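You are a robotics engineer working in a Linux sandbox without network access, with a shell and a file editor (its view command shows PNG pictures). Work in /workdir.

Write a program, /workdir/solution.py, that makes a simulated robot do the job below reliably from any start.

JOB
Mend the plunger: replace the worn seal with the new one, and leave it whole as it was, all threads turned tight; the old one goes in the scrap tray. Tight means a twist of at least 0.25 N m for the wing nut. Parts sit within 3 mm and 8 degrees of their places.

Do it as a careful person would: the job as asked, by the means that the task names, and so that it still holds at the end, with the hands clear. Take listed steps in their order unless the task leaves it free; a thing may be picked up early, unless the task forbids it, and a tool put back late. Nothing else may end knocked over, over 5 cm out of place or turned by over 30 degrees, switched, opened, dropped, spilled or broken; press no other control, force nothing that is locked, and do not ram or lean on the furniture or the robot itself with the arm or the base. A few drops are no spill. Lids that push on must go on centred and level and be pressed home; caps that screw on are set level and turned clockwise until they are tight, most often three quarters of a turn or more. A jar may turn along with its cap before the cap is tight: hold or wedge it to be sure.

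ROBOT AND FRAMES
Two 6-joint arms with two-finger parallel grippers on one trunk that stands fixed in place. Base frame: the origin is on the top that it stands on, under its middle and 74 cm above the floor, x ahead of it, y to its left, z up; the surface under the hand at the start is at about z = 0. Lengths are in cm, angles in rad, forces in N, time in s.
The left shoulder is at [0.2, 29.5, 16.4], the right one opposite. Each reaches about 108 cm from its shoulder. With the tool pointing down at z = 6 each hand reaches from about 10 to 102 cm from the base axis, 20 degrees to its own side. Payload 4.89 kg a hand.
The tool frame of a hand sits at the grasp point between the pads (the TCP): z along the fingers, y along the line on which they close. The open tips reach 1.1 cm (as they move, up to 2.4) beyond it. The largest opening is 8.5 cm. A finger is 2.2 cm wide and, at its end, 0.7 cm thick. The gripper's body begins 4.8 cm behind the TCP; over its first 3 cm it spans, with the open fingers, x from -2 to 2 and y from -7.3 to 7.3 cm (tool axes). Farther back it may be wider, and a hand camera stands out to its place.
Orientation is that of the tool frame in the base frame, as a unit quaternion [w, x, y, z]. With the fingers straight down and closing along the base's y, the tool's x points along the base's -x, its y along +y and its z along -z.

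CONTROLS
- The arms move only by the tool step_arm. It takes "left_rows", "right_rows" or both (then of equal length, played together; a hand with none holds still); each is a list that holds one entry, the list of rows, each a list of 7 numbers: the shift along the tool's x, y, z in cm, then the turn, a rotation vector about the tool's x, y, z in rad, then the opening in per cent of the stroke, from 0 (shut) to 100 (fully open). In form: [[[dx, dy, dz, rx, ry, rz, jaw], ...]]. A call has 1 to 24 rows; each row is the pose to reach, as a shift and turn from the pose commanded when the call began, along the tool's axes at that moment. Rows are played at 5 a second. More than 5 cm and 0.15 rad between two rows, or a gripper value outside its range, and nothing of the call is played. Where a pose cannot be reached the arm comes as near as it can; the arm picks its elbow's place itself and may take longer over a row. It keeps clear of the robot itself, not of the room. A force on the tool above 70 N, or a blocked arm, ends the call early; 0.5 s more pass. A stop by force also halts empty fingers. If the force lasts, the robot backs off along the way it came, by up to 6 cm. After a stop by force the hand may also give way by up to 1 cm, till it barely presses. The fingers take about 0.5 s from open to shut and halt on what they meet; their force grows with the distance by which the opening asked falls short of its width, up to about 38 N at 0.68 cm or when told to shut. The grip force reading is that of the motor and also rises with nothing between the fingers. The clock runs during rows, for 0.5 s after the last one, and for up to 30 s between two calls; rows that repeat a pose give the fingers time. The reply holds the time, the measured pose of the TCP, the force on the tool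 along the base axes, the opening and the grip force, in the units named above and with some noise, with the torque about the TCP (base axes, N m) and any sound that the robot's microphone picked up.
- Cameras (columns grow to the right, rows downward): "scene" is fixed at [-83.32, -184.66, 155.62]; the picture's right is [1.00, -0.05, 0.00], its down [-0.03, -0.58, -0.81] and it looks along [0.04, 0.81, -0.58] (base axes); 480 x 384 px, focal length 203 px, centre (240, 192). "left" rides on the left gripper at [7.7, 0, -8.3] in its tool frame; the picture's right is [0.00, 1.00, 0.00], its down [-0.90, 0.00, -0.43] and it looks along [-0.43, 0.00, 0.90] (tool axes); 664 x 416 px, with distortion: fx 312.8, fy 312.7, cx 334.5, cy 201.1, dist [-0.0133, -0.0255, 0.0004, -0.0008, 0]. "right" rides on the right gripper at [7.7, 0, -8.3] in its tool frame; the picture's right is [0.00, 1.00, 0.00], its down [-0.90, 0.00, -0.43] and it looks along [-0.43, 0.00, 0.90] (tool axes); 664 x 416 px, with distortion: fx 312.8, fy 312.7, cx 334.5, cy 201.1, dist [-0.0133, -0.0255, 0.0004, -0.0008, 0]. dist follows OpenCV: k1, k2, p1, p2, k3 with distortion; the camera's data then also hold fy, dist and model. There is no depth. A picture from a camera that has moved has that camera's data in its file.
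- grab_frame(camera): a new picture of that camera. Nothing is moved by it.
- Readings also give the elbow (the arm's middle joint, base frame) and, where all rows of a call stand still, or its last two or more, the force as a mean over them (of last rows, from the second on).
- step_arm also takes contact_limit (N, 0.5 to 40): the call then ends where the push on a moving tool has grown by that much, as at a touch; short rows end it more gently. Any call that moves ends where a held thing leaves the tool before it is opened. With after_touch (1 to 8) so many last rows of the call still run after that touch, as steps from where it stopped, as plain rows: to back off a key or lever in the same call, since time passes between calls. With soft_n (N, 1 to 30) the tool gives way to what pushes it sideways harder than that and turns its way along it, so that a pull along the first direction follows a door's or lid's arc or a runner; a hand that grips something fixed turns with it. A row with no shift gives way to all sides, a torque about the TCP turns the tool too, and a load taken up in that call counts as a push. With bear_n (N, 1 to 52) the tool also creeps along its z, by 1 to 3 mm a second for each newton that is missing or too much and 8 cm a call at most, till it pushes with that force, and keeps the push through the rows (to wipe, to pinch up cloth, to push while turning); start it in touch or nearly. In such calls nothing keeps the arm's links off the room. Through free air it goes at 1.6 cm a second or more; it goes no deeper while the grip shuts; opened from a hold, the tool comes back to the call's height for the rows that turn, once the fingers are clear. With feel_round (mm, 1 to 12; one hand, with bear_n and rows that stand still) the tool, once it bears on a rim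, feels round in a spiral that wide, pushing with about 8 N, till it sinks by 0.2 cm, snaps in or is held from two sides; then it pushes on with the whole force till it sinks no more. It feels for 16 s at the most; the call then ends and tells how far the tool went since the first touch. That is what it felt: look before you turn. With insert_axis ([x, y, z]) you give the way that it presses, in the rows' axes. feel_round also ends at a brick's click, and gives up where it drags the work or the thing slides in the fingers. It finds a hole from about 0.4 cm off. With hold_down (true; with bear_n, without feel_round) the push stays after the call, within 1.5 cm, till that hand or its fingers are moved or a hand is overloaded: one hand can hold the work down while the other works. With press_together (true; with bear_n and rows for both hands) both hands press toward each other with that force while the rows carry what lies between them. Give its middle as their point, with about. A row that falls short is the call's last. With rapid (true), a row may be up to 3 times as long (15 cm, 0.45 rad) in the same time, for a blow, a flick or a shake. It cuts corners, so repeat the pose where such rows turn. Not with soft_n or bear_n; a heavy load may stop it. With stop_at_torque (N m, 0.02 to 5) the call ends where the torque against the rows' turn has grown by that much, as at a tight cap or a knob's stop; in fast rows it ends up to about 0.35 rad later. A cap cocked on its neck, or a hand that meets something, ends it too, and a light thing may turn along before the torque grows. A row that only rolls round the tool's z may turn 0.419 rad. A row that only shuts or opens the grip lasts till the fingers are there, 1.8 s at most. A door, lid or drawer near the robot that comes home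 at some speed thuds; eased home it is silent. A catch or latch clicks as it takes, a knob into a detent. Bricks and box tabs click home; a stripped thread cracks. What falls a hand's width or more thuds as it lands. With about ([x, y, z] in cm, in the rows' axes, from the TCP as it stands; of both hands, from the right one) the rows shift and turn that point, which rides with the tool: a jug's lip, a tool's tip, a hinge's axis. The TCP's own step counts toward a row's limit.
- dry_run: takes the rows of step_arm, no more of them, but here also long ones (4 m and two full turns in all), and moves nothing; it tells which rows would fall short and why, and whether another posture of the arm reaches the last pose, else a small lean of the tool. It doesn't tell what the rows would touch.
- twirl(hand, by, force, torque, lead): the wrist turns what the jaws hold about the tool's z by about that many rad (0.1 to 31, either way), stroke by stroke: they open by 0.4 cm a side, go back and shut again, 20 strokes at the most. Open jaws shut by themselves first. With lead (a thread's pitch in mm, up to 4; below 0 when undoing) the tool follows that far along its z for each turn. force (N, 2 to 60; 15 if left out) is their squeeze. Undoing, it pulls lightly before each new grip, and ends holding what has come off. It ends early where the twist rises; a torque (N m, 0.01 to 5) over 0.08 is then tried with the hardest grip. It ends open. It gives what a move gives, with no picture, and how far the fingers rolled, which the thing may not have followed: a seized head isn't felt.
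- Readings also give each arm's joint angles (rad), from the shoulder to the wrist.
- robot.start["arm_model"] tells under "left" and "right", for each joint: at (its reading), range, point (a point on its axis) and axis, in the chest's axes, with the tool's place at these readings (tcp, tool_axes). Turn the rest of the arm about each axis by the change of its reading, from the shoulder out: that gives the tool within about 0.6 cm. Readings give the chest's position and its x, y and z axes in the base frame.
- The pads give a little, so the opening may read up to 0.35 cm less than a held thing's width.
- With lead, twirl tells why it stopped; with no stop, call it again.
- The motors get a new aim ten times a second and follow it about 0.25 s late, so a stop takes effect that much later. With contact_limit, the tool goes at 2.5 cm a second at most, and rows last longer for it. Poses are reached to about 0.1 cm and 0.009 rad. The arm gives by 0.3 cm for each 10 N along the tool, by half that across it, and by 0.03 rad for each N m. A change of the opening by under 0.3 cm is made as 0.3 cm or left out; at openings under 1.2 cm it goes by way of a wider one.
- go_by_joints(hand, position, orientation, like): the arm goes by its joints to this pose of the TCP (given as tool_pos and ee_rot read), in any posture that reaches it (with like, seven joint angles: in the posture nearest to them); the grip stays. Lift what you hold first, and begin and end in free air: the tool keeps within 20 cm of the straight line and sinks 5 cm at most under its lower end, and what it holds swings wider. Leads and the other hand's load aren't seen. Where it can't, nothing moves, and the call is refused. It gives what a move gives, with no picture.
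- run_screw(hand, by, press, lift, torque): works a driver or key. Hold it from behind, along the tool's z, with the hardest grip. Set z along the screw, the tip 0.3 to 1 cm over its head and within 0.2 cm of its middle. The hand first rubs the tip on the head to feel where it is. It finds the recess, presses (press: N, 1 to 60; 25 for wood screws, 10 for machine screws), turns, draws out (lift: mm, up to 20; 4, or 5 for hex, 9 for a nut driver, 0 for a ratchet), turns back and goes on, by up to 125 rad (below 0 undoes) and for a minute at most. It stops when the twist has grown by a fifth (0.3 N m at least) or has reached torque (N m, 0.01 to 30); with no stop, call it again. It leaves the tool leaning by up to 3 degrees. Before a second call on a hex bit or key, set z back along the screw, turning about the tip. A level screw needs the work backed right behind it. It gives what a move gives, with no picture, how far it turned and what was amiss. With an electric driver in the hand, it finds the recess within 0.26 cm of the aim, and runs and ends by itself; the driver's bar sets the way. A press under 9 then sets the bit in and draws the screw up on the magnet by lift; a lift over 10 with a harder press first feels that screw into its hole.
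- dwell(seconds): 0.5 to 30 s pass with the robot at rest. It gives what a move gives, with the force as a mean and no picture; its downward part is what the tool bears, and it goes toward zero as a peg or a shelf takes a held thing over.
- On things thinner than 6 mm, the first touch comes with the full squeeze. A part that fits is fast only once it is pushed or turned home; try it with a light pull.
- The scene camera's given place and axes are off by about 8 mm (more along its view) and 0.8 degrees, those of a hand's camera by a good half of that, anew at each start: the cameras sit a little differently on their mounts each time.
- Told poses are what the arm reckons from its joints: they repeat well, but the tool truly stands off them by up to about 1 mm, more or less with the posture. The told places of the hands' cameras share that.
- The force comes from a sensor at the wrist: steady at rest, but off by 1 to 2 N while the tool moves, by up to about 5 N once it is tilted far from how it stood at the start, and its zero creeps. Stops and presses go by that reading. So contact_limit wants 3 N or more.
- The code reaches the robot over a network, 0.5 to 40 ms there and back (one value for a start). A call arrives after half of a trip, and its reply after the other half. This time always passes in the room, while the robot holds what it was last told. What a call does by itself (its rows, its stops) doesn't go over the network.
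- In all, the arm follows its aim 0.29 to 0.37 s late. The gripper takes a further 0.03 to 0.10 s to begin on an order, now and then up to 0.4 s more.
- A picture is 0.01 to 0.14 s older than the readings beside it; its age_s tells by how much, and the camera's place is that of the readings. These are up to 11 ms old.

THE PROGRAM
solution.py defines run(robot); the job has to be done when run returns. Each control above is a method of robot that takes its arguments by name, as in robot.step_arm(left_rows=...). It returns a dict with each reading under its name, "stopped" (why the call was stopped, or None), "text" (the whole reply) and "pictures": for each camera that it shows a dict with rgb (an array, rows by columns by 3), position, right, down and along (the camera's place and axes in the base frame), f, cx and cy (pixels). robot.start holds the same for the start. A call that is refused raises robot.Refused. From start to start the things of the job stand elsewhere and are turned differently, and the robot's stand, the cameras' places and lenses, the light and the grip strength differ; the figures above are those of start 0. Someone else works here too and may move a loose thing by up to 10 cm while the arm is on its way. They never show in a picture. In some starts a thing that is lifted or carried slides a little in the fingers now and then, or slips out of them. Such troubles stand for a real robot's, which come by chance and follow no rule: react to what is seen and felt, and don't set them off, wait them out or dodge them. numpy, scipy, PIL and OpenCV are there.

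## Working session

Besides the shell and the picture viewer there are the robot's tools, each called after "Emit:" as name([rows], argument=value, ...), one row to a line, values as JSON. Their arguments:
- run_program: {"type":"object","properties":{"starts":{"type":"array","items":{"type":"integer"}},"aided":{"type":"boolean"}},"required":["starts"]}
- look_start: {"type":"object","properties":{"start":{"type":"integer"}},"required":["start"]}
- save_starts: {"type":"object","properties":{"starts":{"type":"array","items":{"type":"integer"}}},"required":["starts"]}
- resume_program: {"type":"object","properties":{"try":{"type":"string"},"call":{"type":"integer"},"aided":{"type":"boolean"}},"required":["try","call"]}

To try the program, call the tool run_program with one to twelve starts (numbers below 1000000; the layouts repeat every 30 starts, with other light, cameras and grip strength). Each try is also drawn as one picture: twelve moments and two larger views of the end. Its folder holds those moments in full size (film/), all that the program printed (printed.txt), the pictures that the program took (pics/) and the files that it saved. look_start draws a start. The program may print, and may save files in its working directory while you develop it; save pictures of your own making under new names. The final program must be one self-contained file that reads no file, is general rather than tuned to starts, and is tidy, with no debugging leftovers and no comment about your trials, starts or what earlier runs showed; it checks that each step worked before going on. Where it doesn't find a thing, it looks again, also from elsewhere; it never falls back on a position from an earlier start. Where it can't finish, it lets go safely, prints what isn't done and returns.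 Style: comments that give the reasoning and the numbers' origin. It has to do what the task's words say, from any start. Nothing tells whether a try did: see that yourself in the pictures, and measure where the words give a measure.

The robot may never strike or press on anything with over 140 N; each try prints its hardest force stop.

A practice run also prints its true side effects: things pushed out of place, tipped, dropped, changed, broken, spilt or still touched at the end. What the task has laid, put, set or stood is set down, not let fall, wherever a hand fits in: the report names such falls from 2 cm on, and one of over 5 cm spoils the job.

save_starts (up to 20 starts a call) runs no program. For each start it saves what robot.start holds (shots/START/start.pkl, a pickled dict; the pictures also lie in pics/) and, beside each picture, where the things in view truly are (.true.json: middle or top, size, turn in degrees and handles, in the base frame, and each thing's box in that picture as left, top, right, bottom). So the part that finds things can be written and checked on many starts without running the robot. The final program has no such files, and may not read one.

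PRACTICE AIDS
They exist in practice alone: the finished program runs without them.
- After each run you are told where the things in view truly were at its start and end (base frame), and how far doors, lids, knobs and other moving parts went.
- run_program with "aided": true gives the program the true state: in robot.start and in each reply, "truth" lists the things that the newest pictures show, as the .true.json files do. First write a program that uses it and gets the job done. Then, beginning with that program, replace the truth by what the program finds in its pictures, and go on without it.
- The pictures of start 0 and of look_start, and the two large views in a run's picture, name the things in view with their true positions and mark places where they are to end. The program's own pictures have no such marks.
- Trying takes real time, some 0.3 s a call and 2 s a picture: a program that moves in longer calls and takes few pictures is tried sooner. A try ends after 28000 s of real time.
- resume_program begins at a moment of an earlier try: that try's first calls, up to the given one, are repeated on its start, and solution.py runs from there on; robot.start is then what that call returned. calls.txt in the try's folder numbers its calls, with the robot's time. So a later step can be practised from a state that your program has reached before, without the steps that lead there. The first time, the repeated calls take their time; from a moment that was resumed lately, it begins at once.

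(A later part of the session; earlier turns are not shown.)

```bash
cd /workdir && cat > lay.py <<'E'
import json,pickle,sys,os
for s in range(30):
    if not os.path.exists(f'shots/{s}/start.pkl'): continue
    d=pickle.load(open(f'shots/{s}/start.pkl','rb'))
    seen={}
    for c in ['scene','left','right']:
        for t in json.load(open(f'shots/{s}/pics/000_{c}.true.json'))['things']:
            k=(t['name'],'top' in t)
            seen[k]=t
    print(s,d['left_tool_pos'],d['right_tool_pos'],d['left_ee_rot'],d['right_ee_rot'], d['pictures']['scene']['position'])
    for k,t in seen.items():
        print('    ',t['name'],t.get('centre',t.get('top')),t['size'],t['yaw'],t.get('foot_top_z'),{a:b for a,b in t.items() if a not in('name','centre','top','size','yaw','foot_top_z','box','tilt')})
E
python3 lay.py
```

```text
0 [55.97, 4.07, 34.27] [55.4, -49.8, 40.15] [0.0, 0.0, 1.0, 0.0] [0.001, 0.0, 1.0, 0.0] [ -83.32 -184.66  155.62]
     brass spacer [30.0, -12.0, 8.4] [4.1, 4.1, 2.8] -90.0 [7.0, 9.8] {}
     worn seal [30.0, -12.0, 7.4] [5.2, 5.2, 1.6] -90.0 [6.6, 8.2] {}
     scrap tray [21.5, 6.0, 0.4] [12.6, 9.6] -77.0 None {}
     leaflet [53.4, -24.2, 13.3] [42.0, 19.3, 26.5] -78.0 [0.0, 26.5] {}
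1 [58.67, 33.22, 34.77] [52.8, -18.92, 33.8] [0.0, 0.0, 1.0, 0.0] [0.0, 0.0, 1.0, 0.0] [ -83.22 -215.84  152.62]
     worn seal [30.0, -2.0, 7.4] [5.2, 5.2, 1.6] -90.0 [6.6, 8.2] {}
     scrap tray [36.9, 31.3, 0.4] [12.6, 9.6] -89.0 None {}
     leaflet [55.1, -26.4, 13.3] [42.0, 19.3, 26.5] -95.0 [0.0, 26.5] {}
     scrap tray [36.9, 31.3, 1.2] [14.0, 11.0, 2.4] -89.0 [0.0, 2.4] {}
2 [52.93, 18.59, 35.09] [56.65, -30.35, 35.39] [0.0, -0.001, 1.0, 0.0] [0.0, 0.0, 1.0, 0.0] [-405.68 -178.17   60.62]
     brass spacer [30.0, -12.0, 8.4] [4.1, 4.1, 2.8] -90.0 [7.0, 9.8] {}
     worn seal [30.0, -12.0, 7.4] [5.2, 5.2, 1.6] -90.0 [6.6, 8.2] {}
     scrap tray [30.8, 24.2, 0.4] [12.6, 9.6] -115.0 None {}
     leaflet [53.6, -14.3, 13.3] [42.0, 19.3, 26.5] -109.0 [0.0, 26.5] {}
     scrap tray [30.8, 24.2, 1.2] [14.0, 11.0, 2.4] -115.0 [0.0, 2.4] {}
3 [47.19, 5.18, 39.46] [55.29, -56.67, 40.66] [0.0, 0.0, 1.0, 0.0] [0.0, 0.001, 1.0, 0.0] [-9.4  -0.75 83.36]
     new seal [24.2, -31.6, 0.8] [5.2, 5.2, 1.6] -23.0 [0.0, 1.6] {}
     brass spacer [30.0, -12.0, 8.4] [4.1, 4.1, 2.8] -90.0 [7.0, 9.8] {}
     seal [30.0, -12.0, 10.6] [5.2, 5.2, 1.6] -90.0 [9.8, 11.4] {}
     follower [30.0, -12.0, 11.5] [4.1, 4.1, 2.6] -90.0 [10.2, 12.8] {}
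     wing nut [30.0, -12.0, 14.2] [5.6, 2.3, 2.8] -90.0 [12.8, 15.6] {}
     worn seal [30.0, -12.0, 7.4] [5.2, 5.2, 1.6] -90.0 [6.6, 8.2] {}
     scrap tray [27.3, 11.5, 0.4] [12.6, 9.6] -97.0 None {}
     leaflet [51.2, -20.0, 13.3] [42.0, 19.3, 26.5] -100.0 [0.0, 26.5] {}
     scrap tray [27.3, 11.5, 1.2] [14.0, 11.0, 2.4] -97.0 [0.0, 2.4] {}
4 [37.82, 8.67, 42.74] [56.6, -40.32, 37.05] [0.0, 0.0, 1.0, 0.0] [0.001, 0.001, 1.0, 0.0] [-10.47   0.3   82.55]
     new seal [20.7, -27.0, 0.8] [5.2, 5.2, 1.6] -176.0 [0.0, 1.6] {}
     brass spacer [15.0, -2.0, 8.4] [4.1, 4.1, 2.8] -90.0 [7.0, 9.8] {}
     seal [15.0, -2.0, 10.6] [5.2, 5.2, 1.6] -90.0 [9.8, 11.4] {}
     follower [15.0, -2.0, 11.5] [4.1, 4.1, 2.6] -90.0 [10.2, 12.8] {}
     wing nut [15.0, -2.0, 14.2] [5.6, 2.3, 2.8] -90.0 [12.8, 15.6] {}
     worn seal [15.0, -2.0, 7.4] [5.2, 5.2, 1.6] -90.0 [6.6, 8.2] {}
     scrap tray [5.8, 19.1, 0.4] [12.6, 9.6] -60.0 None {}
     leaflet [41.9, -6.5, 13.3] [42.0, 19.3, 26.5] -83.0 [0.0, 26.5] {}
5 [50.27, 24.94, 35.81] [53.51, -16.88, 39.2] [-0.001, 0.0, 1.0, 0.0] [0.0, 0.0, 1.0, 0.0] [-9.45  1.22 83.37]
     new seal [24.5, 5.2, 0.8] [5.2, 5.2, 1.6] 153.0 [0.0, 1.6] {}
     brass spacer [30.0, -7.0, 8.4] [4.1, 4.1, 2.8] -90.0 [7.0, 9.8] {}
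     seal [30.0, -7.0, 10.6] [5.2, 5.2, 1.6] -90.0 [9.8, 11.4] {}
     follower [30.0, -7.0, 11.5] [4.1, 4.1, 2.6] -90.0 [10.2, 12.8] {}
     wing nut [30.0, -7.0, 14.2] [5.6, 2.3, 2.8] -90.0 [12.8, 15.6] {}
     worn seal [30.0, -7.0, 7.4] [5.2, 5.2, 1.6] -90.0 [6.6, 8.2] {}
     scrap tray [29.4, 29.9, 0.4] [12.6, 9.6] -92.0 None {}
     leaflet [48.3, -6.7, 13.3] [42.0, 19.3, 26.5] -99.0 [0.0, 26.5] {}
     scrap tray [29.4, 29.9, 1.2] [14.0, 11.0, 2.4] -92.0 [0.0, 2.4] {}
6 [56.62, 24.64, 37.32] [59.9, -20.68, 33.22] [0.0, 0.0, 1.0, 0.0] [0.0, 0.0, 1.0, 0.0] [-9.12  0.5  83.58]
     new seal [24.3, -10.6, 0.8] [5.2, 5.2, 1.6] -16.0 [0.0, 1.6] {}
     seal [30.0, -2.0, 10.6] [5.2, 5.2, 1.6] -90.0 [9.8, 11.4] {}
     follower [30.0, -2.0, 11.5] [4.1, 4.1, 2.6] -90.0 [10.2, 12.8] {}
     wing nut [30.0, -2.0, 14.2] [5.6, 2.3, 2.8] -90.0 [12.8, 15.6] {}
     scrap tray [23.9, 16.9, 0.4] [12.6, 9.6] -80.0 None {}
     leaflet [53.0, -2.0, 13.3] [42.0, 19.3, 26.5] -96.0 [0.0, 26.5] {}
7 [45.75, 12.65, 43.5] [50.26, -25.04, 42.37] [0.0, 0.0, 1.0, -0.001] [0.001, 0.002, 1.0, 0.001] [ -59.88 -224.02  123.34]
     brass spacer [25.0, -7.0, 8.4] [4.1, 4.1, 2.8] -90.0 [7.0, 9.8] {}
     seal [25.0, -7.0, 10.6] [5.2, 5.2, 1.6] -90.0 [9.8, 11.4] {}
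     follower [25.0, -7.0, 11.5] [4.1, 4.1, 2.6] -90.0 [10.2, 12.8] {}
     wing nut [25.0, -7.0, 14.2] [5.6, 2.3, 2.8] -90.0 [12.8, 15.6] {}
     worn seal [25.0, -7.0, 7.4] [5.2, 5.2, 1.6] -90.0 [6.6, 8.2] {}
     scrap tray [30.5, 18.9, 0.4] [12.6, 9.6] -110.0 None {}
     leaflet [46.1, -28.6, 13.3] [42.0, 19.3, 26.5] -88.0 [0.0, 26.5] {}
8 [43.76, 18.29, 43.08] [58.93, -22.18, 34.25] [0.0, 0.0, 1.0, 0.0] [0.0, 0.0, 1.0, 0.0] [-9.46  0.18 83.27]
     new seal [20.4, -25.0, 0.8] [5.2, 5.2, 1.6] -80.0 [0.0, 1.6] {}
     brass spacer [30.0, 3.0, 8.4] [4.1, 4.1, 2.8] -90.0 [7.0, 9.8] {}
     seal [30.0, 3.0, 10.6] [5.2, 5.2, 1.6] -90.0 [9.8, 11.4] {}
     follower [30.0, 3.0, 11.5] [4.1, 4.1, 2.6] -90.0 [10.2, 12.8] {}
     wing nut [30.0, 3.0, 14.2] [5.6, 2.3, 2.8] -90.0 [12.8, 15.6] {}
     worn seal [30.0, 3.0, 7.4] [5.2, 5.2, 1.6] -90.0 [6.6, 8.2] {}
     scrap tray [32.0, 22.2, 0.4] [12.6, 9.6] -53.0 None {}
     leaflet [55.5, -12.9, 13.3] [42.0, 19.3, 26.5] -98.0 [0.0, 26.5] {}
     scrap tray [32.0, 22.2, 1.2] [14.0, 11.0, 2.4] -53.0 [0.0, 2.4] {}
9 [46.45, 9.69, 35.34] [42.38, -36.74, 43.26] [0.0, -0.001, 1.0, 0.0] [0.001, 0.0, 1.0, 0.0] [-9.62  0.72 83.17]
     new seal [34.3, -9.8, 0.8] [5.2, 5.2, 1.6] 88.0 [0.0, 1.6] {}
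     brass spacer [25.0, -12.0, 8.4] [4.1, 4.1, 2.8] -90.0 [7.0, 9.8] {}
     seal [25.0, -12.0, 10.6] [5.2, 5.2, 1.6] -90.0 [9.8, 11.4] {}
     follower [25.0, -12.0, 11.5] [4.1, 4.1, 2.6] -90.0 [10.2, 12.8] {}
     wing nut [25.0, -12.0, 14.2] [5.6, 2.3, 2.8] -90.0 [12.8, 15.6] {}
     worn seal [25.0, -12.0, 7.4] [5.2, 5.2, 1.6] -90.0 [6.6, 8.2] {}
     scrap tray [24.1, 16.8, 0.4] [12.6, 9.6] -88.0 None {}
     leaflet [51.8, -12.9, 13.3] [42.0, 19.3, 26.5] -95.0 [0.0, 26.5] {}
     scrap tray [24.1, 16.8, 1.2] [14.0, 11.0, 2.4] -88.0 [0.0, 2.4] {}
10 [52.42, 33.25, 34.14] [47.13, -5.56, 39.1] [0.0, 0.0, 1.0, 0.0] [0.0, 0.0, 1.0, 0.0] [ -53.3  -158.62  134.91]
     new seal [26.3, -9.1, 0.8] [5.2, 5.2, 1.6] 95.0 [0.0, 1.6] {}
     brass spacer [30.0, 3.0, 8.4] [4.1, 4.1, 2.8] -90.0 [7.0, 9.8] {}
     seal [30.0, 3.0, 10.6] [5.2, 5.2, 1.6] -90.0 [9.8, 11.4] {}
     follower [30.0, 3.0, 11.5] [4.1, 4.1, 2.6] -90.0 [10.2, 12.8] {}
     wing nut [30.0, 3.0, 14.2] [5.6, 2.3, 2.8] -90.0 [12.8, 15.6] {}
     worn seal [30.0, 3.0, 7.4] [5.2, 5.2, 1.6] -90.0 [6.6, 8.2] {}
     scrap tray [38.5, 35.4, 0.4] [12.6, 9.6] -90.0 None {}
     leaflet [52.3, -12.5, 13.3] [42.0, 19.3, 26.5] -70.0 [0.0, 26.5] {}
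     scrap tray [38.5, 35.4, 1.2] [14.0, 11.0, 2.4] -90.0 [0.0, 2.4] {}
11 [46.69, 8.72, 35.6] [53.85, -35.98, 33.49] [-0.001, -0.001, 1.0, 0.0] [-0.001, -0.001, 1.0, 0.0] [ -45.22 -164.36  143.18]
     new seal [34.5, -20.2, 0.8] [5.2, 5.2, 1.6] 6.0 [0.0, 1.6] {}
     brass spacer [25.0, -7.0, 8.4] [4.1, 4.1, 2.8] -90.0 [7.0, 9.8] {}
     seal [25.0, -7.0, 10.6] [5.2, 5.2, 1.6] -90.0 [9.8, 11.4] {}
     follower [25.0, -7.0, 11.5] [4.1, 4.1, 2.6] -90.0 [10.2, 12.8] {}
     worn seal [25.0, -7.0, 7.4] [5.2, 5.2, 1.6] -90.0 [6.6, 8.2] {}
     leaflet [53.8, -21.4, 13.3] [42.0, 19.3, 26.5] -87.0 [0.0, 26.5] {}
12 [37.67, 9.44, 43.64] [61.89, -40.44, 36.1] [0.0, 0.0, 1.0, -0.001] [0.0, 0.0, 1.0, 0.0] [ -46.44 -163.14  158.85]
     new seal [25.3, -27.9, 0.8] [5.2, 5.2, 1.6] -49.0 [0.0, 1.6] {}
     brass spacer [30.0, -7.0, 8.4] [4.1, 4.1, 2.8] -90.0 [7.0, 9.8] {}
     seal [30.0, -7.0, 10.6] [5.2, 5.2, 1.6] -90.0 [9.8, 11.4] {}
     follower [30.0, -7.0, 11.5] [4.1, 4.1, 2.6] -90.0 [10.2, 12.8] {}
     wing nut [30.0, -7.0, 14.2] [5.6, 2.3, 2.8] -90.0 [12.8, 15.6] {}
     worn seal [30.0, -7.0, 7.4] [5.2, 5.2, 1.6] -90.0 [6.6, 8.2] {}
     scrap tray [34.8, 14.3, 0.4] [12.6, 9.6] -125.0 None {}
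     leaflet [54.3, -23.2, 13.3] [42.0, 19.3, 26.5] -84.0 [0.0, 26.5] {}
     scrap tray [34.8, 14.3, 1.2] [14.0, 11.0, 2.4] -125.0 [0.0, 2.4] {}
13 [55.92, 4.81, 38.48] [56.31, -40.57, 36.71] [0.0, 0.0, 1.0, -0.001] [-0.001, 0.0, 1.0, 0.001] [-10.39  -0.14  82.6 ]
     new seal [19.7, -18.1, 0.8] [5.2, 5.2, 1.6] -100.0 [0.0, 1.6] {}
     seal [20.0, -7.0, 10.6] [5.2, 5.2, 1.6] -90.0 [9.8, 11.4] {}
     follower [20.0, -7.0, 11.5] [4.1, 4.1, 2.6] -90.0 [10.2, 12.8] {}
     wing nut [20.0, -7.0, 14.2] [5.6, 2.3, 2.8] -90.0 [12.8, 15.6] {}
     scrap tray [13.5, 16.2, 0.4] [12.6, 9.6] -126.0 None {}
     leaflet [46.1, -23.8, 13.3] [42.0, 19.3, 26.5] -93.0 [0.0, 26.5] {}
14 [46.66, 8.81, 38.27] [49.14, -46.52, 43.4] [0.0, 0.0, 1.0, 0.0] [0.0, -0.001, 1.0, 0.0] [ -75.73 -204.6    98.23]
     brass spacer [30.0, -12.0, 8.4] [4.1, 4.1, 2.8] -90.0 [7.0, 9.8] {}
     seal [30.0, -12.0, 10.6] [5.2, 5.2, 1.6] -90.0 [9.8, 11.4] {}
     follower [30.0, -12.0, 11.5] [4.1, 4.1, 2.6] -90.0 [10.2, 12.8] {}
     wing nut [30.0, -12.0, 14.2] [5.6, 2.3, 2.8] -90.0 [12.8, 15.6] {}
     worn seal [30.0, -12.0, 7.4] [5.2, 5.2, 1.6] -90.0 [6.6, 8.2] {}
     scrap tray [43.7, 18.4, 0.4] [12.6, 9.6] -111.0 None {}
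     scrap tray [43.7, 18.4, 1.2] [14.0, 11.0, 2.4] -111.0 [0.0, 2.4] {}
     leaflet [57.7, -22.0, 13.3] [42.0, 19.3, 26.5] -98.0 [0.0, 26.5] {}
15 [51.92, 21.24, 37.02] [51.6, -22.13, 41.44] [0.0, 0.0, 1.0, 0.0] [0.0, 0.001, 1.0, 0.0] [ -35.29 -249.88  143.89]
     new seal [23.3, -25.3, 0.8] [5.2, 5.2, 1.6] 145.0 [0.0, 1.6] {}
     brass spacer [30.0, -2.0, 8.4] [4.1, 4.1, 2.8] -90.0 [7.0, 9.8] {}
     seal [30.0, -2.0, 10.6] [5.2, 5.2, 1.6] -90.0 [9.8, 11.4] {}
     follower [30.0, -2.0, 11.5] [4.1, 4.1, 2.6] -90.0 [10.2, 12.8] {}
     wing nut [30.0, -2.0, 14.2] [5.6, 2.3, 2.8] -90.0 [12.8, 15.6] {}
     worn seal [30.0, -2.0, 7.4] [5.2, 5.2, 1.6] -90.0 [6.6, 8.2] {}
     scrap tray [38.9, 23.3, 0.4] [12.6, 9.6] -68.0 None {}
     leaflet [54.9, -25.7, 13.3] [42.0, 19.3, 26.5] -72.0 [0.0, 26.5] {}
     scrap tray [38.9, 23.3, 1.2] [14.0, 11.0, 2.4] -68.0 [0.0, 2.4] {}
16 [44.3, 17.02, 42.71] [52.75, -19.13, 39.41] [0.0, 0.0, 1.0, 0.0] [0.0, 0.0, 1.0, 0.0] [ -81.83 -162.07  150.09]
     new seal [30.0, -20.9, 0.8] [5.2, 5.2, 1.6] -143.0 [0.0, 1.6] {}
     brass spacer [30.0, -2.0, 8.4] [4.1, 4.1, 2.8] -90.0 [7.0, 9.8] {}
     seal [30.0, -2.0, 10.6] [5.2, 5.2, 1.6] -90.0 [9.8, 11.4] {}
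     follower [30.0, -2.0, 11.5] [4.1, 4.1, 2.6] -90.0 [10.2, 12.8] {}
     wing nut [30.0, -2.0, 14.2] [5.6, 2.3, 2.8] -90.0 [12.8, 15.6] {}
     worn seal [30.0, -2.0, 7.4] [5.2, 5.2, 1.6] -90.0 [6.6, 8.2] {}
     scrap tray [23.5, 21.4, 0.4] [12.6, 9.6] -115.0 None {}
     leaflet [55.7, -12.0, 13.3] [42.0, 19.3, 26.5] -94.0 [0.0, 26.5] {}
17 [45.72, 12.78, 41.93] [62.64, -36.69, 33.88] [-0.001, -0.001, 1.0, 0.0] [0.0, 0.0, 1.0, -0.002] [-9.97 -0.59 82.91]
     new seal [26.8, -18.5, 0.8] [5.2, 5.2, 1.6] -130.0 [0.0, 1.6] {}
     brass spacer [25.0, -7.0, 8.4] [4.1, 4.1, 2.8] -90.0 [7.0, 9.8] {}
     seal [25.0, -7.0, 10.6] [5.2, 5.2, 1.6] -90.0 [9.8, 11.4] {}
     follower [25.0, -7.0, 11.5] [4.1, 4.1, 2.6] -90.0 [10.2, 12.8] {}
     wing nut [25.0, -7.0, 14.2] [5.6, 2.3, 2.8] -90.0 [12.8, 15.6] {}
     worn seal [25.0, -7.0, 7.4] [5.2, 5.2, 1.6] -90.0 [6.6, 8.2] {}
     scrap tray [40.7, 14.9, 0.4] [12.6, 9.6] -108.0 None {}
     leaflet [51.6, -23.3, 13.3] [42.0, 19.3, 26.5] -99.0 [0.0, 26.5] {}
     scrap tray [40.7, 14.9, 1.2] [14.0, 11.0, 2.4] -108.0 [0.0, 2.4] {}
18 [44.83, 48.99, 42.87] [47.39, 0.69, 40.12] [0.0, 0.0, 1.0, 0.0] [0.0, 0.0, 1.0, 0.0] [ -20.07 -240.44   83.87]
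     new seal [20.9, 2.3, 0.8] [5.2, 5.2, 1.6] -118.0 [0.0, 1.6] {}
     brass spacer [30.0, 3.0, 8.4] [4.1, 4.1, 2.8] -90.0 [7.0, 9.8] {}
     seal [30.0, 3.0, 10.6] [5.2, 5.2, 1.6] -90.0 [9.8, 11.4] {}
     follower [30.0, 3.0, 11.5] [4.1, 4.1, 2.6] -90.0 [10.2, 12.8] {}
     wing nut [30.0, 3.0, 14.2] [5.6, 2.3, 2.8] -90.0 [12.8, 15.6] {}
     worn seal [30.0, 3.0, 7.4] [5.2, 5.2, 1.6] -90.0 [6.6, 8.2] {}
     scrap tray [26.9, 38.5, 0.4] [12.6, 9.6] -105.0 None {}
     leaflet [49.7, -4.1, 13.3] [42.0, 19.3, 26.5] -79.0 [0.0, 26.5] {}
19 [47.7, 29.54, 43.52] [45.65, -13.03, 40.23] [0.0, 0.0, 1.0, 0.0] [0.001, 0.0, 1.0, 0.0] [-9.280e+00 -4.000e-02  8.342e+01]
     new seal [13.0, -22.2, 0.8] [5.2, 5.2, 1.6] -66.0 [0.0, 1.6] {}
     seal [15.0, 3.0, 10.6] [5.2, 5.2, 1.6] -90.0 [9.8, 11.4] {}
     follower [15.0, 3.0, 11.5] [4.1, 4.1, 2.6] -90.0 [10.2, 12.8] {}
     wing nut [15.0, 3.0, 14.2] [5.6, 2.3, 2.8] -90.0 [12.8, 15.6] {}
     scrap tray [6.0, 22.1, 0.4] [12.6, 9.6] -68.0 None {}
     leaflet [39.0, -1.4, 13.3] [42.0, 19.3, 26.5] -100.0 [0.0, 26.5] {}
20 [46.17, 10.88, 39.12] [58.41, -35.88, 39.79] [0.0, 0.0, 1.0, 0.0] [0.0, 0.0, 1.0, 0.0] [ -50.03 -243.39   87.53]
     new seal [28.8, -5.5, 0.8] [5.2, 5.2, 1.6] 148.0 [0.0, 1.6] {}
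     scrap tray [32.1, 12.3, 0.4] [12.6, 9.6] -91.0 None {}
     leaflet [48.5, -30.8, 13.3] [42.0, 19.3, 26.5] -87.0 [0.0, 26.5] {}
     scrap tray [32.1, 12.3, 1.2] [14.0, 11.0, 2.4] -91.0 [0.0, 2.4] {}
21 [47.18, 4.94, 42.86] [47.91, -29.32, 38.68] [0.0, 0.0, 1.0, 0.0] [-0.001, 0.003, 1.0, 0.002] [ -77.52 -192.8   115.98]
     new seal [21.1, -23.4, 0.8] [5.2, 5.2, 1.6] 28.0 [0.0, 1.6] {}
     brass spacer [30.0, -12.0, 8.4] [4.1, 4.1, 2.8] -90.0 [7.0, 9.8] {}
     seal [30.0, -12.0, 10.6] [5.2, 5.2, 1.6] -90.0 [9.8, 11.4] {}
     follower [30.0, -12.0, 11.5] [4.1, 4.1, 2.6] -90.0 [10.2, 12.8] {}
     wing nut [30.0, -12.0, 14.2] [5.6, 2.3, 2.8] -90.0 [12.8, 15.6] {}
     worn seal [30.0, -12.0, 7.4] [5.2, 5.2, 1.6] -90.0 [6.6, 8.2] {}
     scrap tray [43.1, 22.6, 0.4] [12.6, 9.6] -88.0 None {}
     leaflet [48.4, -32.6, 13.3] [42.0, 19.3, 26.5] -94.0 [0.0, 26.5] {}
22 [50.57, 24.27, 42.65] [45.14, -14.66, 43.18] [0.0, 0.0, 1.0, 0.0] [0.0, 0.0, 1.0, 0.0] [ -97.75 -221.63  106.79]
     new seal [33.6, -15.6, 0.8] [5.2, 5.2, 1.6] -164.0 [0.0, 1.6] {}
     brass spacer [25.0, 3.0, 8.4] [4.1, 4.1, 2.8] -90.0 [7.0, 9.8] {}
     seal [25.0, 3.0, 10.6] [5.2, 5.2, 1.6] -90.0 [9.8, 11.4] {}
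     follower [25.0, 3.0, 11.5] [4.1, 4.1, 2.6] -90.0 [10.2, 12.8] {}
     wing nut [25.0, 3.0, 14.2] [5.6, 2.3, 2.8] -90.0 [12.8, 15.6] {}
     worn seal [25.0, 3.0, 7.4] [5.2, 5.2, 1.6] -90.0 [6.6, 8.2] {}
     leaflet [52.3, -7.5, 13.3] [42.0, 19.3, 26.5] -95.0 [0.0, 26.5] {}
23 [38.57, -4.52, 38.42] [36.5, -49.24, 38.41] [0.0, 0.0, 1.0, 0.0] [0.0, 0.0, 1.0, 0.0] [-210.62 -177.35  159.5 ]
     brass spacer [20.0, -12.0, 8.4] [4.1, 4.1, 2.8] -90.0 [7.0, 9.8] {}
     seal [20.0, -12.0, 10.6] [5.2, 5.2, 1.6] -90.0 [9.8, 11.4] {}
     follower [20.0, -12.0, 11.5] [4.1, 4.1, 2.6] -90.0 [10.2, 12.8] {}
     wing nut [20.0, -12.0, 14.2] [5.6, 2.3, 2.8] -90.0 [12.8, 15.6] {}
     worn seal [20.0, -12.0, 7.4] [5.2, 5.2, 1.6] -90.0 [6.6, 8.2] {}
     scrap tray [29.2, -7.2, 0.4] [12.6, 9.6] 96.0 None {}
     leaflet [48.7, -25.4, 13.3] [42.0, 19.3, 26.5] -93.0 [0.0, 26.5] {}
     scrap tray [29.2, -7.2, 1.2] [14.0, 11.0, 2.4] 96.0 [0.0, 2.4] {}
24 [55.5, 8.4, 35.53] [52.63, -37.64, 40.29] [0.0, -0.001, 1.0, 0.0] [0.002, -0.001, 1.0, -0.001] [ -29.58 -230.87   59.95]
     brass spacer [30.0, -12.0, 8.4] [4.1, 4.1, 2.8] -90.0 [7.0, 9.8] {}
     seal [30.0, -12.0, 10.6] [5.2, 5.2, 1.6] -90.0 [9.8, 11.4] {}
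     worn seal [30.0, -12.0, 7.4] [5.2, 5.2, 1.6] -90.0 [6.6, 8.2] {}
     scrap tray [43.1, 21.7, 0.4] [12.6, 9.6] -81.0 None {}
     leaflet [49.9, -20.8, 13.3] [42.0, 19.3, 26.5] -84.0 [0.0, 26.5] {}
     scrap tray [43.1, 21.7, 1.2] [14.0, 11.0, 2.4] -81.0 [0.0, 2.4] {}
25 [53.94, 15.47, 36.77] [56.31, -28.57, 37.2] [0.0, 0.0, 1.0, 0.0] [-0.001, 0.001, 1.0, 0.0] [-283.01 -215.57  108.56]
     new seal [34.1, -4.8, 0.8] [5.2, 5.2, 1.6] 98.0 [0.0, 1.6] {}
     leaflet [49.4, -32.0, 13.3] [42.0, 19.3, 26.5] -99.0 [0.0, 26.5] {}
26 [43.78, 35.07, 36.64] [46.65, -8.83, 39.09] [0.0, 0.001, 1.0, 0.0] [0.0, 0.0, 1.0, 0.001] [-175.97 -179.47  133.53]
     new seal [36.8, 9.6, 0.8] [5.2, 5.2, 1.6] 1.0 [0.0, 1.6] {}
     brass spacer [30.0, 3.0, 8.4] [4.1, 4.1, 2.8] -90.0 [7.0, 9.8] {}
     seal [30.0, 3.0, 10.6] [5.2, 5.2, 1.6] -90.0 [9.8, 11.4] {}
     follower [30.0, 3.0, 11.5] [4.1, 4.1, 2.6] -90.0 [10.2, 12.8] {}
     wing nut [30.0, 3.0, 14.2] [5.6, 2.3, 2.8] -90.0 [12.8, 15.6] {}
     worn seal [30.0, 3.0, 7.4] [5.2, 5.2, 1.6] -90.0 [6.6, 8.2] {}
     scrap tray [34.2, 29.4, 0.4] [12.6, 9.6] -53.0 None {}
     leaflet [56.9, -17.8, 13.3] [42.0, 19.3, 26.5] -97.0 [0.0, 26.5] {}
     scrap tray [34.2, 29.4, 1.2] [14.0, 11.0, 2.4] -53.0 [0.0, 2.4] {}
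27 [51.97, 21.1, 41.79] [50.19, -25.11, 37.73] [0.0, 0.0, 1.0, 0.0] [0.0, 0.0, 1.0, 0.0] [   9.55 -155.06   65.5 ]
     new seal [17.4, -11.5, 0.8] [5.2, 5.2, 1.6] 166.0 [0.0, 1.6] {}
     scrap tray [39.2, 16.1, 0.4] [12.6, 9.6] -54.0 None {}
     leaflet [51.8, -20.4, 13.3] [42.0, 19.3, 26.5] -77.0 [0.0, 26.5] {}
     scrap tray [39.2, 16.1, 1.2] [14.0, 11.0, 2.4] -54.0 [0.0, 2.4] {}
28 [54.54, 44.37, 41.02] [55.75, -6.49, 36.67] [0.002, -0.002, 1.0, 0.002] [0.0, 0.0, 1.0, 0.0] [-197.56 -220.9   152.67]
     scrap tray [21.2, 31.9, 0.4] [12.6, 9.6] -98.0 None {}
     leaflet [44.1, -22.1, 13.3] [42.0, 19.3, 26.5] -72.0 [0.0, 26.5] {}
29 [47.14, 30.46, 38.78] [46.86, -7.36, 40.91] [0.0, 0.0, 1.0, 0.0] [0.0, 0.0, 1.0, 0.0] [-10.13   1.61  82.93]
     new seal [17.3, -10.2, 0.8] [5.2, 5.2, 1.6] -30.0 [0.0, 1.6] {}
     brass spacer [30.0, 3.0, 8.4] [4.1, 4.1, 2.8] -90.0 [7.0, 9.8] {}
     seal [30.0, 3.0, 10.6] [5.2, 5.2, 1.6] -90.0 [9.8, 11.4] {}
     follower [30.0, 3.0, 11.5] [4.1, 4.1, 2.6] -90.0 [10.2, 12.8] {}
     wing nut [30.0, 3.0, 14.2] [5.6, 2.3, 2.8] -90.0 [12.8, 15.6] {}
     worn seal [30.0, 3.0, 7.4] [5.2, 5.2, 1.6] -90.0 [6.6, 8.2] {}
     scrap tray [24.7, 21.8, 0.4] [12.6, 9.6] -104.0 None {}
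     leaflet [60.0, -9.0, 13.3] [42.0, 19.3, 26.5] -91.0 [0.0, 26.5] {}
```

```bash
cd /workdir && python3 -c "
from PIL import Image
import pickle
ims=[]
for s in [3,4,9,19]:
    d=pickle.load(open(f'shots/{s}/start.pkl','rb'))
    p=d['pictures']['scene'];print(s,p['rgb'].shape,p['f'],p['along'])
    ims.append(Image.fromarray(p['rgb']))
w,h=ims[0].size
W=Image.new('RGB',(2*w,2*h))
for i,m in enumerate(ims): W.paste(m,((i%2)*w,(i//2)*h))
W=W.resize((int(W.width*1.5),int(W.height*1.5)),Image.LANCZOS)
W.save('m.png')
for s in range(30):
    d=pickle.load(open(f'shots/{s}/start.pkl','rb'))
    print(s,[(c,p['rgb'].shape[:2],p['f'],p['cx'],p['cy']) for c,p in d['pictures'].items()], d['pictures']['left'].get('dist'), d['pictures']['left'].get('model'), d['chest position'])
"
```

```text
3 (384, 480, 3) 194.9 [ 0.4345 -0.0495 -0.8993]
4 (384, 480, 3) 242.4 [ 0.3143  0.0169 -0.9492]
9 (384, 480, 3) 223.5 [ 0.4097  0.0459 -0.9111]
19 (384, 480, 3) 207.1 [ 0.446  -0.0031 -0.895 ]
0 [('scene', (384, 480), 203.2, 240.0, 192.0), ('right', (416, 664), 312.8, 334.5, 201.1), ('left', (416, 664), 312.8, 334.5, 201.1)] [-0.0133 -0.0255  0.0004 -0.0008  0.    ] radial [0.03, 0.01, 16.41]
1 [('scene', (384, 480), 275.8, 240.0, 192.0), ('right', (416, 664), 312.8, 334.5, 201.1), ('left', (416, 664), 312.8, 334.5, 201.1)] [-0.0133 -0.0255  0.0004 -0.0008  0.    ] radial [-0.01, 0.01, 16.39]
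2 [('scene', (384, 480), 320.5, 240.0, 192.0), ('right', (416, 664), 312.8, 334.5, 201.1), ('left', (416, 664), 312.8, 334.5, 201.1)] [-0.0133 -0.0255  0.0004 -0.0008  0.    ] radial [-0.0, 0.0, 16.4]
3 [('scene', (384, 480), 194.9, 240.0, 192.0), ('right', (416, 664), 312.8, 334.5, 201.1), ('left', (416, 664), 312.8, 334.5, 201.1)] [-0.0133 -0.0255  0.0004 -0.0008  0.    ] radial [-0.0, -0.01, 16.39]
4 [('scene', (384, 480), 242.4, 240.0, 192.0), ('right', (416, 664), 312.8, 334.5, 201.1), ('left', (416, 664), 312.8, 334.5, 201.1)] [-0.0133 -0.0255  0.0004 -0.0008  0.    ] radial [-0.01, -0.01, 16.4]
5 [('scene', (384, 480), 184.6, 240.0, 192.0), ('right', (416, 664), 312.8, 334.5, 201.1), ('left', (416, 664), 312.8, 334.5, 201.1)] [-0.0133 -0.0255  0.0004 -0.0008  0.    ] radial [-0.0, 0.0, 16.39]
6 [('scene', (384, 480), 199.5, 240.0, 192.0), ('right', (416, 664), 312.8, 334.5, 201.1), ('left', (416, 664), 312.8, 334.5, 201.1)] [-0.0133 -0.0255  0.0004 -0.0008  0.    ] radial [0.01, -0.01, 16.4]
7 [('scene', (384, 480), 269.1, 240.0, 192.0), ('right', (416, 664), 312.8, 334.5, 201.1), ('left', (416, 664), 312.8, 334.5, 201.1)] [-0.0133 -0.0255  0.0004 -0.0008  0.    ] radial [-0.01, 0.01, 16.4]
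8 [('scene', (384, 480), 232.5, 240.0, 192.0), ('right', (416, 664), 312.8, 334.5, 201.1), ('left', (416, 664), 312.8, 334.5, 201.1)] [-0.0133 -0.0255  0.0004 -0.0008  0.    ] radial [0.01, -0.01, 16.39]
9 [('scene', (384, 480), 223.5, 240.0, 192.0), ('right', (416, 664), 312.8, 334.5, 201.1), ('left', (416, 664), 312.8, 334.5, 201.1)] [-0.0133 -0.0255  0.0004 -0.0008  0.    ] radial [0.01, 0.0, 16.41]
10 [('scene', (384, 480), 209.9, 240.0, 192.0), ('right', (416, 664), 312.8, 334.5, 201.1), ('left', (416, 664), 312.8, 334.5, 201.1)] [-0.0133 -0.0255  0.0004 -0.0008  0.    ] radial [0.01, 0.0, 16.4]
11 [('scene', (384, 480), 196.7, 240.0, 192.0), ('right', (416, 664), 312.8, 334.5, 201.1), ('left', (416, 664), 312.8, 334.5, 201.1)] [-0.0133 -0.0255  0.0004 -0.0008  0.    ] radial [0.01, -0.01, 16.41]
12 [('scene', (384, 480), 199.2, 240.0, 192.0), ('right', (416, 664), 312.8, 334.5, 201.1), ('left', (416, 664), 312.8, 334.5, 201.1)] [-0.0133 -0.0255  0.0004 -0.0008  0.    ] radial [0.01, 0.0, 16.39]
13 [('scene', (384, 480), 220.7, 240.0, 192.0), ('right', (416, 664), 312.8, 334.5, 201.1), ('left', (416, 664), 312.8, 334.5, 201.1)] [-0.0133 -0.0255  0.0004 -0.0008  0.    ] radial [-0.01, 0.01, 16.4]
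14 [('scene', (384, 480), 197.7, 240.0, 192.0), ('right', (416, 664), 312.8, 334.5, 201.1), ('left', (416, 664), 312.8, 334.5, 201.1)] [-0.0133 -0.0255  0.0004 -0.0008  0.    ] radial [0.0, 0.0, 16.39]
15 [('scene', (384, 480), 325.6, 240.0, 192.0), ('right', (416, 664), 312.8, 334.5, 201.1), ('left', (416, 664), 312.8, 334.5, 201.1)] [-0.0133 -0.0255  0.0004 -0.0008  0.    ] radial [-0.02, -0.01, 16.39]
16 [('scene', (384, 480), 195.9, 240.0, 192.0), ('right', (416, 664), 312.8, 334.5, 201.1), ('left', (416, 664), 312.8, 334.5, 201.1)] [-0.0133 -0.0255  0.0004 -0.0008  0.    ] radial [-0.02, -0.01, 16.41]
17 [('scene', (384, 480), 204.2, 240.0, 192.0), ('right', (416, 664), 312.8, 334.5, 201.1), ('left', (416, 664), 312.8, 334.5, 201.1)] [-0.0133 -0.0255  0.0004 -0.0008  0.    ] radial [0.0, 0.0, 16.41]
18 [('scene', (384, 480), 328.7, 240.0, 192.0), ('right', (416, 664), 312.8, 334.5, 201.1), ('left', (416, 664), 312.8, 334.5, 201.1)] [-0.0133 -0.0255  0.0004 -0.0008  0.    ] radial [0.0, -0.01, 16.41]
19 [('scene', (384, 480), 207.1, 240.0, 192.0), ('right', (416, 664), 312.8, 334.5, 201.1), ('left', (416, 664), 312.8, 334.5, 201.1)] [-0.0133 -0.0255  0.0004 -0.0008  0.    ] radial [0.0, -0.01, 16.39]
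20 [('scene', (384, 480), 262.1, 240.0, 192.0), ('right', (416, 664), 312.8, 334.5, 201.1), ('left', (416, 664), 312.8, 334.5, 201.1)] [-0.0133 -0.0255  0.0004 -0.0008  0.    ] radial [-0.01, -0.0, 16.41]
21 [('scene', (384, 480), 206.0, 240.0, 192.0), ('right', (416, 664), 312.8, 334.5, 201.1), ('left', (416, 664), 312.8, 334.5, 201.1)] [-0.0133 -0.0255  0.0004 -0.0008  0.    ] radial [-0.01, 0.01, 16.4]
22 [('scene', (384, 480), 259.6, 240.0, 192.0), ('right', (416, 664), 312.8, 334.5, 201.1), ('left', (416, 664), 312.8, 334.5, 201.1)] [-0.0133 -0.0255  0.0004 -0.0008  0.    ] radial [-0.0, 0.01, 16.4]
23 [('scene', (384, 480), 211.1, 240.0, 192.0), ('right', (416, 664), 312.8, 334.5, 201.1), ('left', (416, 664), 312.8, 334.5, 201.1)] [-0.0133 -0.0255  0.0004 -0.0008  0.    ] radial [0.0, 0.01, 16.4]
24 [('scene', (384, 480), 267.6, 240.0, 192.0), ('right', (416, 664), 312.8, 334.5, 201.1), ('left', (416, 664), 312.8, 334.5, 201.1)] [-0.0133 -0.0255  0.0004 -0.0008  0.    ] radial [0.0, -0.0, 16.41]
25 [('scene', (384, 480), 259.7, 240.0, 192.0), ('right', (416, 664), 312.8, 334.5, 201.1), ('left', (416, 664), 312.8, 334.5, 201.1)] [-0.0133 -0.0255  0.0004 -0.0008  0.    ] radial [0.01, 0.01, 16.4]
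26 [('scene', (384, 480), 213.2, 240.0, 192.0), ('right', (416, 664), 312.8, 334.5, 201.1), ('left', (416, 664), 312.8, 334.5, 201.1)] [-0.0133 -0.0255  0.0004 -0.0008  0.    ] radial [0.0, 0.0, 16.4]
27 [('scene', (384, 480), 215.8, 240.0, 192.0), ('right', (416, 664), 312.8, 334.5, 201.1), ('left', (416, 664), 312.8, 334.5, 201.1)] [-0.0133 -0.0255  0.0004 -0.0008  0.    ] radial [-0.0, -0.0, 16.41]
28 [('scene', (384, 480), 257.1, 240.0, 192.0), ('right', (416, 664), 312.8, 334.5, 201.1), ('left', (416, 664), 312.8, 334.5, 201.1)] [-0.0133 -0.0255  0.0004 -0.0008  0.    ] radial [-0.01, 0.0, 16.4]
29 [('scene', (384, 480), 202.4, 240.0, 192.0), ('right', (416, 664), 312.8, 334.5, 201.1), ('left', (416, 664), 312.8, 334.5, 201.1)] [-0.0133 -0.0255  0.0004 -0.0008  0.    ] radial [-0.01, 0.01, 16.4]
```

View /workdir/m.png

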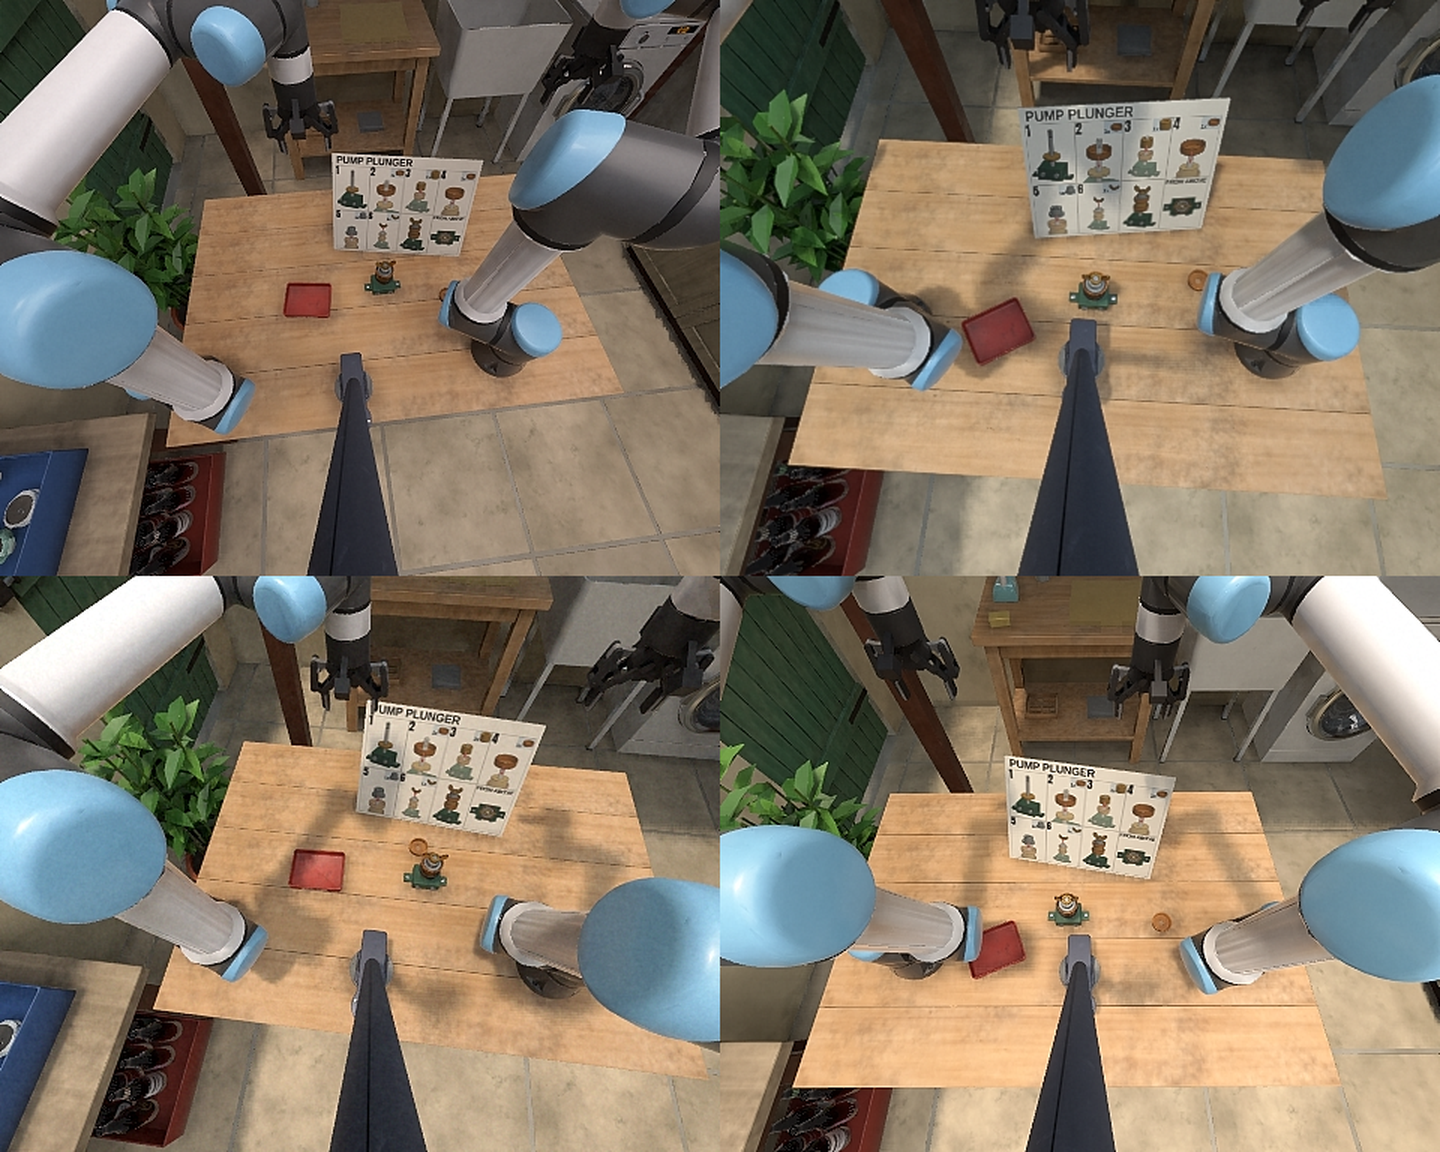

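```bash
mkdir -p /workdir/dev && cd /workdir && cat > dev/lib0.py <<'E'
import numpy as np, cv2, pickle, json
from scipy.spatial.transform import Rotation as Rot
np.set_printoptions(precision=3, suppress=True, linewidth=160)

def qmat(q):
    return Rot.from_quat([q[1], q[2], q[3], q[0]]).as_matrix()
def down(yaw=0.0, lean=0.0):
    return Rot.from_euler('z', yaw).as_matrix() @ Rot.from_euler('y', -lean).as_matrix() @ np.diag([-1., 1., -1.])
class Arm:
    def __init__(s, robot, side):
        s.robot, s.side, s.last, s.jaw = robot, side, robot.start, 100.
    def get(s, k): return s.last[f'{s.side}_{k}']
    @property
    def pos(s): return np.array(s.get('tool_pos'))
    @property
    def rot(s): return qmat(s.get('ee_rot'))
    @property
    def force(s): return np.array(s.get('contact_force'))
    @property
    def gap(s): return s.get('finger_gap')
    def show(s, tag=''):
        r = s.last
        print(tag, 't', r['time'], 'pos', s.get('tool_pos'), 'q', s.get('ee_rot'), 'F', s.get('contact_force'), 'T', s.get('wrist_torque'), 'gap', s.gap, 'ff', s.get('finger_force'), 'stop', r['stopped'])
    def rows(s, rows, **kw):
        s.last = s.robot.step_arm(**{f'{s.side}_rows': [[[float(v) for v in r] for r in rows]]}, **kw)
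        return s.last
    def move(s, p, R=None, jaw=None, step=4.0, turn=0.14, **kw):
        p = np.array(p, float)
        if jaw is not None: s.jaw = jaw
        while True:
            R0 = s.rot
            d = R0.T @ (p - s.pos)
            w = Rot.from_matrix(R0.T @ R).as_rotvec() if R is not None else np.zeros(3)
            n = max(1, int(np.ceil(max(np.linalg.norm(d) / step, np.linalg.norm(w) / turn))))
            rows = [[*(d * i / n), *(w * i / n), s.jaw] for i in range(1, min(n, 24) + 1)]
            r = s.rows(rows, **kw)
            if n <= 24 or r['stopped']: return r
    def grip(s, width, n=3):
        s.jaw = float(np.clip(width / 8.5 * 100, 0, 100))
        return s.rows([[0] * 6 + [s.jaw]] * n)
    def pic(s):
        r = s.robot.grab_frame(camera=s.side)
        return r
def cam_pose(target, dist, yaw, lean):
    """TCP pose so that the camera axis hits target from dist."""
    R = down(yaw, lean)
    along = R @ np.array([-0.43, 0, 0.903])
    c = np.array(target) - along * dist
    return c - R @ np.array([7.7, 0, -8.3]), R
E
cat > dev/e1.py <<'E'
def run(robot):
    R_, L_ = Arm(robot, 'right'), Arm(robot, 'left')
    print(robot.start.get('truth'))
    L_.move([45, 35, 42], down()); L_.show('L')
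    print(L_.last['text']); print(L_.last.keys(), L_.last['pictures'].keys())
    R_.last = L_.last
    R_.move([30, -35, 42], down()); R_.show()
    P = np.array([30, -12, 10.])
    # leaflet
    p, R = cam_pose([50, -20, 14], 30, -0.15, 0.55)
    print(p); R_.move(p, R); R_.show(); r = R_.pic(); print(r['text'], r.get('truth'))
    R_.move([28, -20, 35], down()); R_.show(); R_.pic()
    R_.move([30, -12, 21], down(0)); R_.show(); R_.pic()
    R_.move([30, -12, 21], down(1.57)); R_.show(); R_.pic()
    p, R = cam_pose(P + [0, 0, 2], 20, 1.57, 0.6); print(p); R_.move(p, R); R_.show(); R_.pic()
    p, R = cam_pose(P + [0, 0, 2], 18, 1.57, 1.0); print(p); R_.move(p, R); R_.show(); R_.pic()
    print(R_.last['text'])
    R_.move([28, -25, 25], down(1.57)); R_.show()
    R_.move([24.2, -31.6, 8], down(1.57)); R_.show(); r = R_.pic(); print(r.get('truth'))
    print(R_.last['text'])
E
cat dev/lib0.py dev/e1.py > solution.py
```

```text
(no output)
```

Emit:
run_program(starts=[3], aided=true)

```text
start 3: the program ran to its end; ended at 20 s after 17 calls; force stops 0; side effects: none; picture: runs/004_start3/film.png
truly, at the start (base frame, cm): new seal middle [24.2, -31.6, 0.8], turned -23.0 degrees; brass spacer middle [30.0, -12.0, 8.4], turned -90.0 degrees; seal middle [30.0, -12.0, 10.6], turned -90.0 degrees; follower middle [30.0, -12.0, 11.5], turned -90.0 degrees; wing nut middle [30.0, -12.0, 14.2], turned -90.0 degrees; worn seal middle [30.0, -12.0, 7.4], turned -90.0 degrees; scrap tray top [27.3, 11.5, 0.4], turned -97.0 degrees; leaflet middle [51.2, -20.0, 13.3], turned -100.0 degrees; scrap tray middle [27.3, 11.5, 1.2], turned -97.0 degrees
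truly, at the end (base frame, cm): new seal middle [24.2, -31.6, 0.8], turned -23.0 degrees; brass spacer middle [30.0, -12.0, 8.4], turned -90.0 degrees; seal middle [30.0, -12.0, 10.6], turned -90.0 degrees; follower middle [30.0, -12.0, 11.5], turned -90.0 degrees; wing nut middle [30.0, -12.0, 14.2], turned -90.0 degrees; worn seal middle [30.0, -12.0, 7.4], turned -90.0 degrees; scrap tray top [27.3, 11.5, 0.4], turned -97.0 degrees; leaflet middle [51.2, -20.0, 13.3], turned -100.0 degrees; scrap tray middle [27.3, 11.5, 1.2], turned -97.0 degrees
joint angles: [-0.468, -0.586, 0.0, 2.599, 1.4, 0.719, -2.323]
right_elbow: [-14.69, -30.79, 51.8]
right joints allow a turn about the tool's z of: [5.236, -0.698]
chest position: [-0.0, -0.01, 16.39]
chest axes: [[1.0, 0.0, 0.0], [0.0, 1.0, 0.0], [0.0, 0.0, 1.0]]
head pan, tilt: [-0.113, 1.119]
 t 17.9 pos [28.01, -25.01, 25.08] q [0.001, 0.709, -0.705, 0.002] F [0.3, 0.5, -0.5] T [-0.07, 0.06, 0.01] gap 8.53 ff 0.1 stop None
 t 19.5 pos [24.17, -31.56, 7.98] q [0.0, -0.707, 0.708, 0.0] F [0.1, 0.4, -0.2] T [-0.04, 0.03, 0.01] gap 8.53 ff 0.0 stop None
[{'name': 'new seal', 'centre': [24.2, -31.6, 0.8], 'size': [5.2, 5.2, 1.6], 'yaw': -23.0, 'tilt': 0, 'foot_top_z': [0.0, 1.6]}, {'name': 'brass spacer', 'centre': [30.0, -12.0, 8.4], 'size': [4.1, 4.1, 2.8], 'yaw': -90.0, 'tilt': 0, 'foot_top_z': [7.0, 9.8]}, {'name': 'seal', 'centre': [30.0, -12.0, 10.6], 'size': [5.2, 5.2, 1.6], 'yaw': -90.0, 'tilt': 0, 'foot_top_z': [9.8, 11.4]}, {'name': 'follower', 'centre': [30.0, -12.0, 11.5], 'size': [4.1, 4.1, 2.6], 'yaw': -90.0, 'tilt': 0, 'foot_top_z': [10.2, 12.8]}, {'name': 'wing nut', 'centre': [30.0, -12.0, 14.2], 'size': [5.6, 2.3, 2.8], 'yaw': -90.0, 'tilt': 0, 'foot_top_z': [12.8, 15.6]}, {'name': 'worn seal', 'centre':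 [30.0, -12.0, 7.4], 'size': [5.2, 5.2, 1.6], 'yaw': -90.0, 'tilt': 0, 'foot_top_z': [6.6, 8.2]}, {'name': 'scrap tray', 'top': [27.3, 11.5, 0.4], 'size': [12.6, 9.6], 'yaw': -97.0}, {'name': 'leaflet', 'centre': [51.2, -20.0, 13.3], 'size': [42.0, 19.3, 26.5], 'yaw': -100.0, 'tilt': 0, 'foot_top_z': [0.0, 26.5]}, {'name': 'scrap tray', 'centre': [27.3, 11.5, 1.2], 'size': [14.0, 11.0, 2.4], 'yaw': -97.0, 'tilt': 0, 'foot_top_z': [0.0, 2.4]}]
time: 19.5
left_tool_pos: [45.0, 34.97, 42.02]
left_ee_rot: [0.0, 0.0, 1.0, 0.0]
left_contact_force: [-0.2, 0.1, -0.7]
left_wrist_torque: [-0.01, -0.03, 0.0]
left_finger_gap: 8.53
left_finger_force: 0.1
left_joint angles: [-0.166, -0.26, 0.0, 1.606, 1.346, 1.571, -0.168]
left_elbow: [-4.69, 39.5, 57.48]
right_tool_pos: [24.17, -31.56, 7.98]
right_ee_rot: [0.0, -0.707, 0.708, 0.0]
right_contact_force: [0.1, 0.4, -0.2]
right_wrist_torque: [-0.04, 0.03, 0.01]
right_finger_gap: 8.53
right_finger_force: 0.0
right_joint angles: [-0.173, -0.805, 0.0, 2.731, 1.927, 1.571, -1.742]
right_elbow: [-24.09, -36.0, 45.89]
right joints allow a turn about the tool's z of: [1.047, -1.222]
chest position: [-0.0, -0.01, 16.39]
chest axes: [[1.0, 0.0, 0.0], [0.0, 1.0, 0.0], [0.0, 0.0, 1.0]]
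head pan, tilt: [-0.113, 1.119]
```

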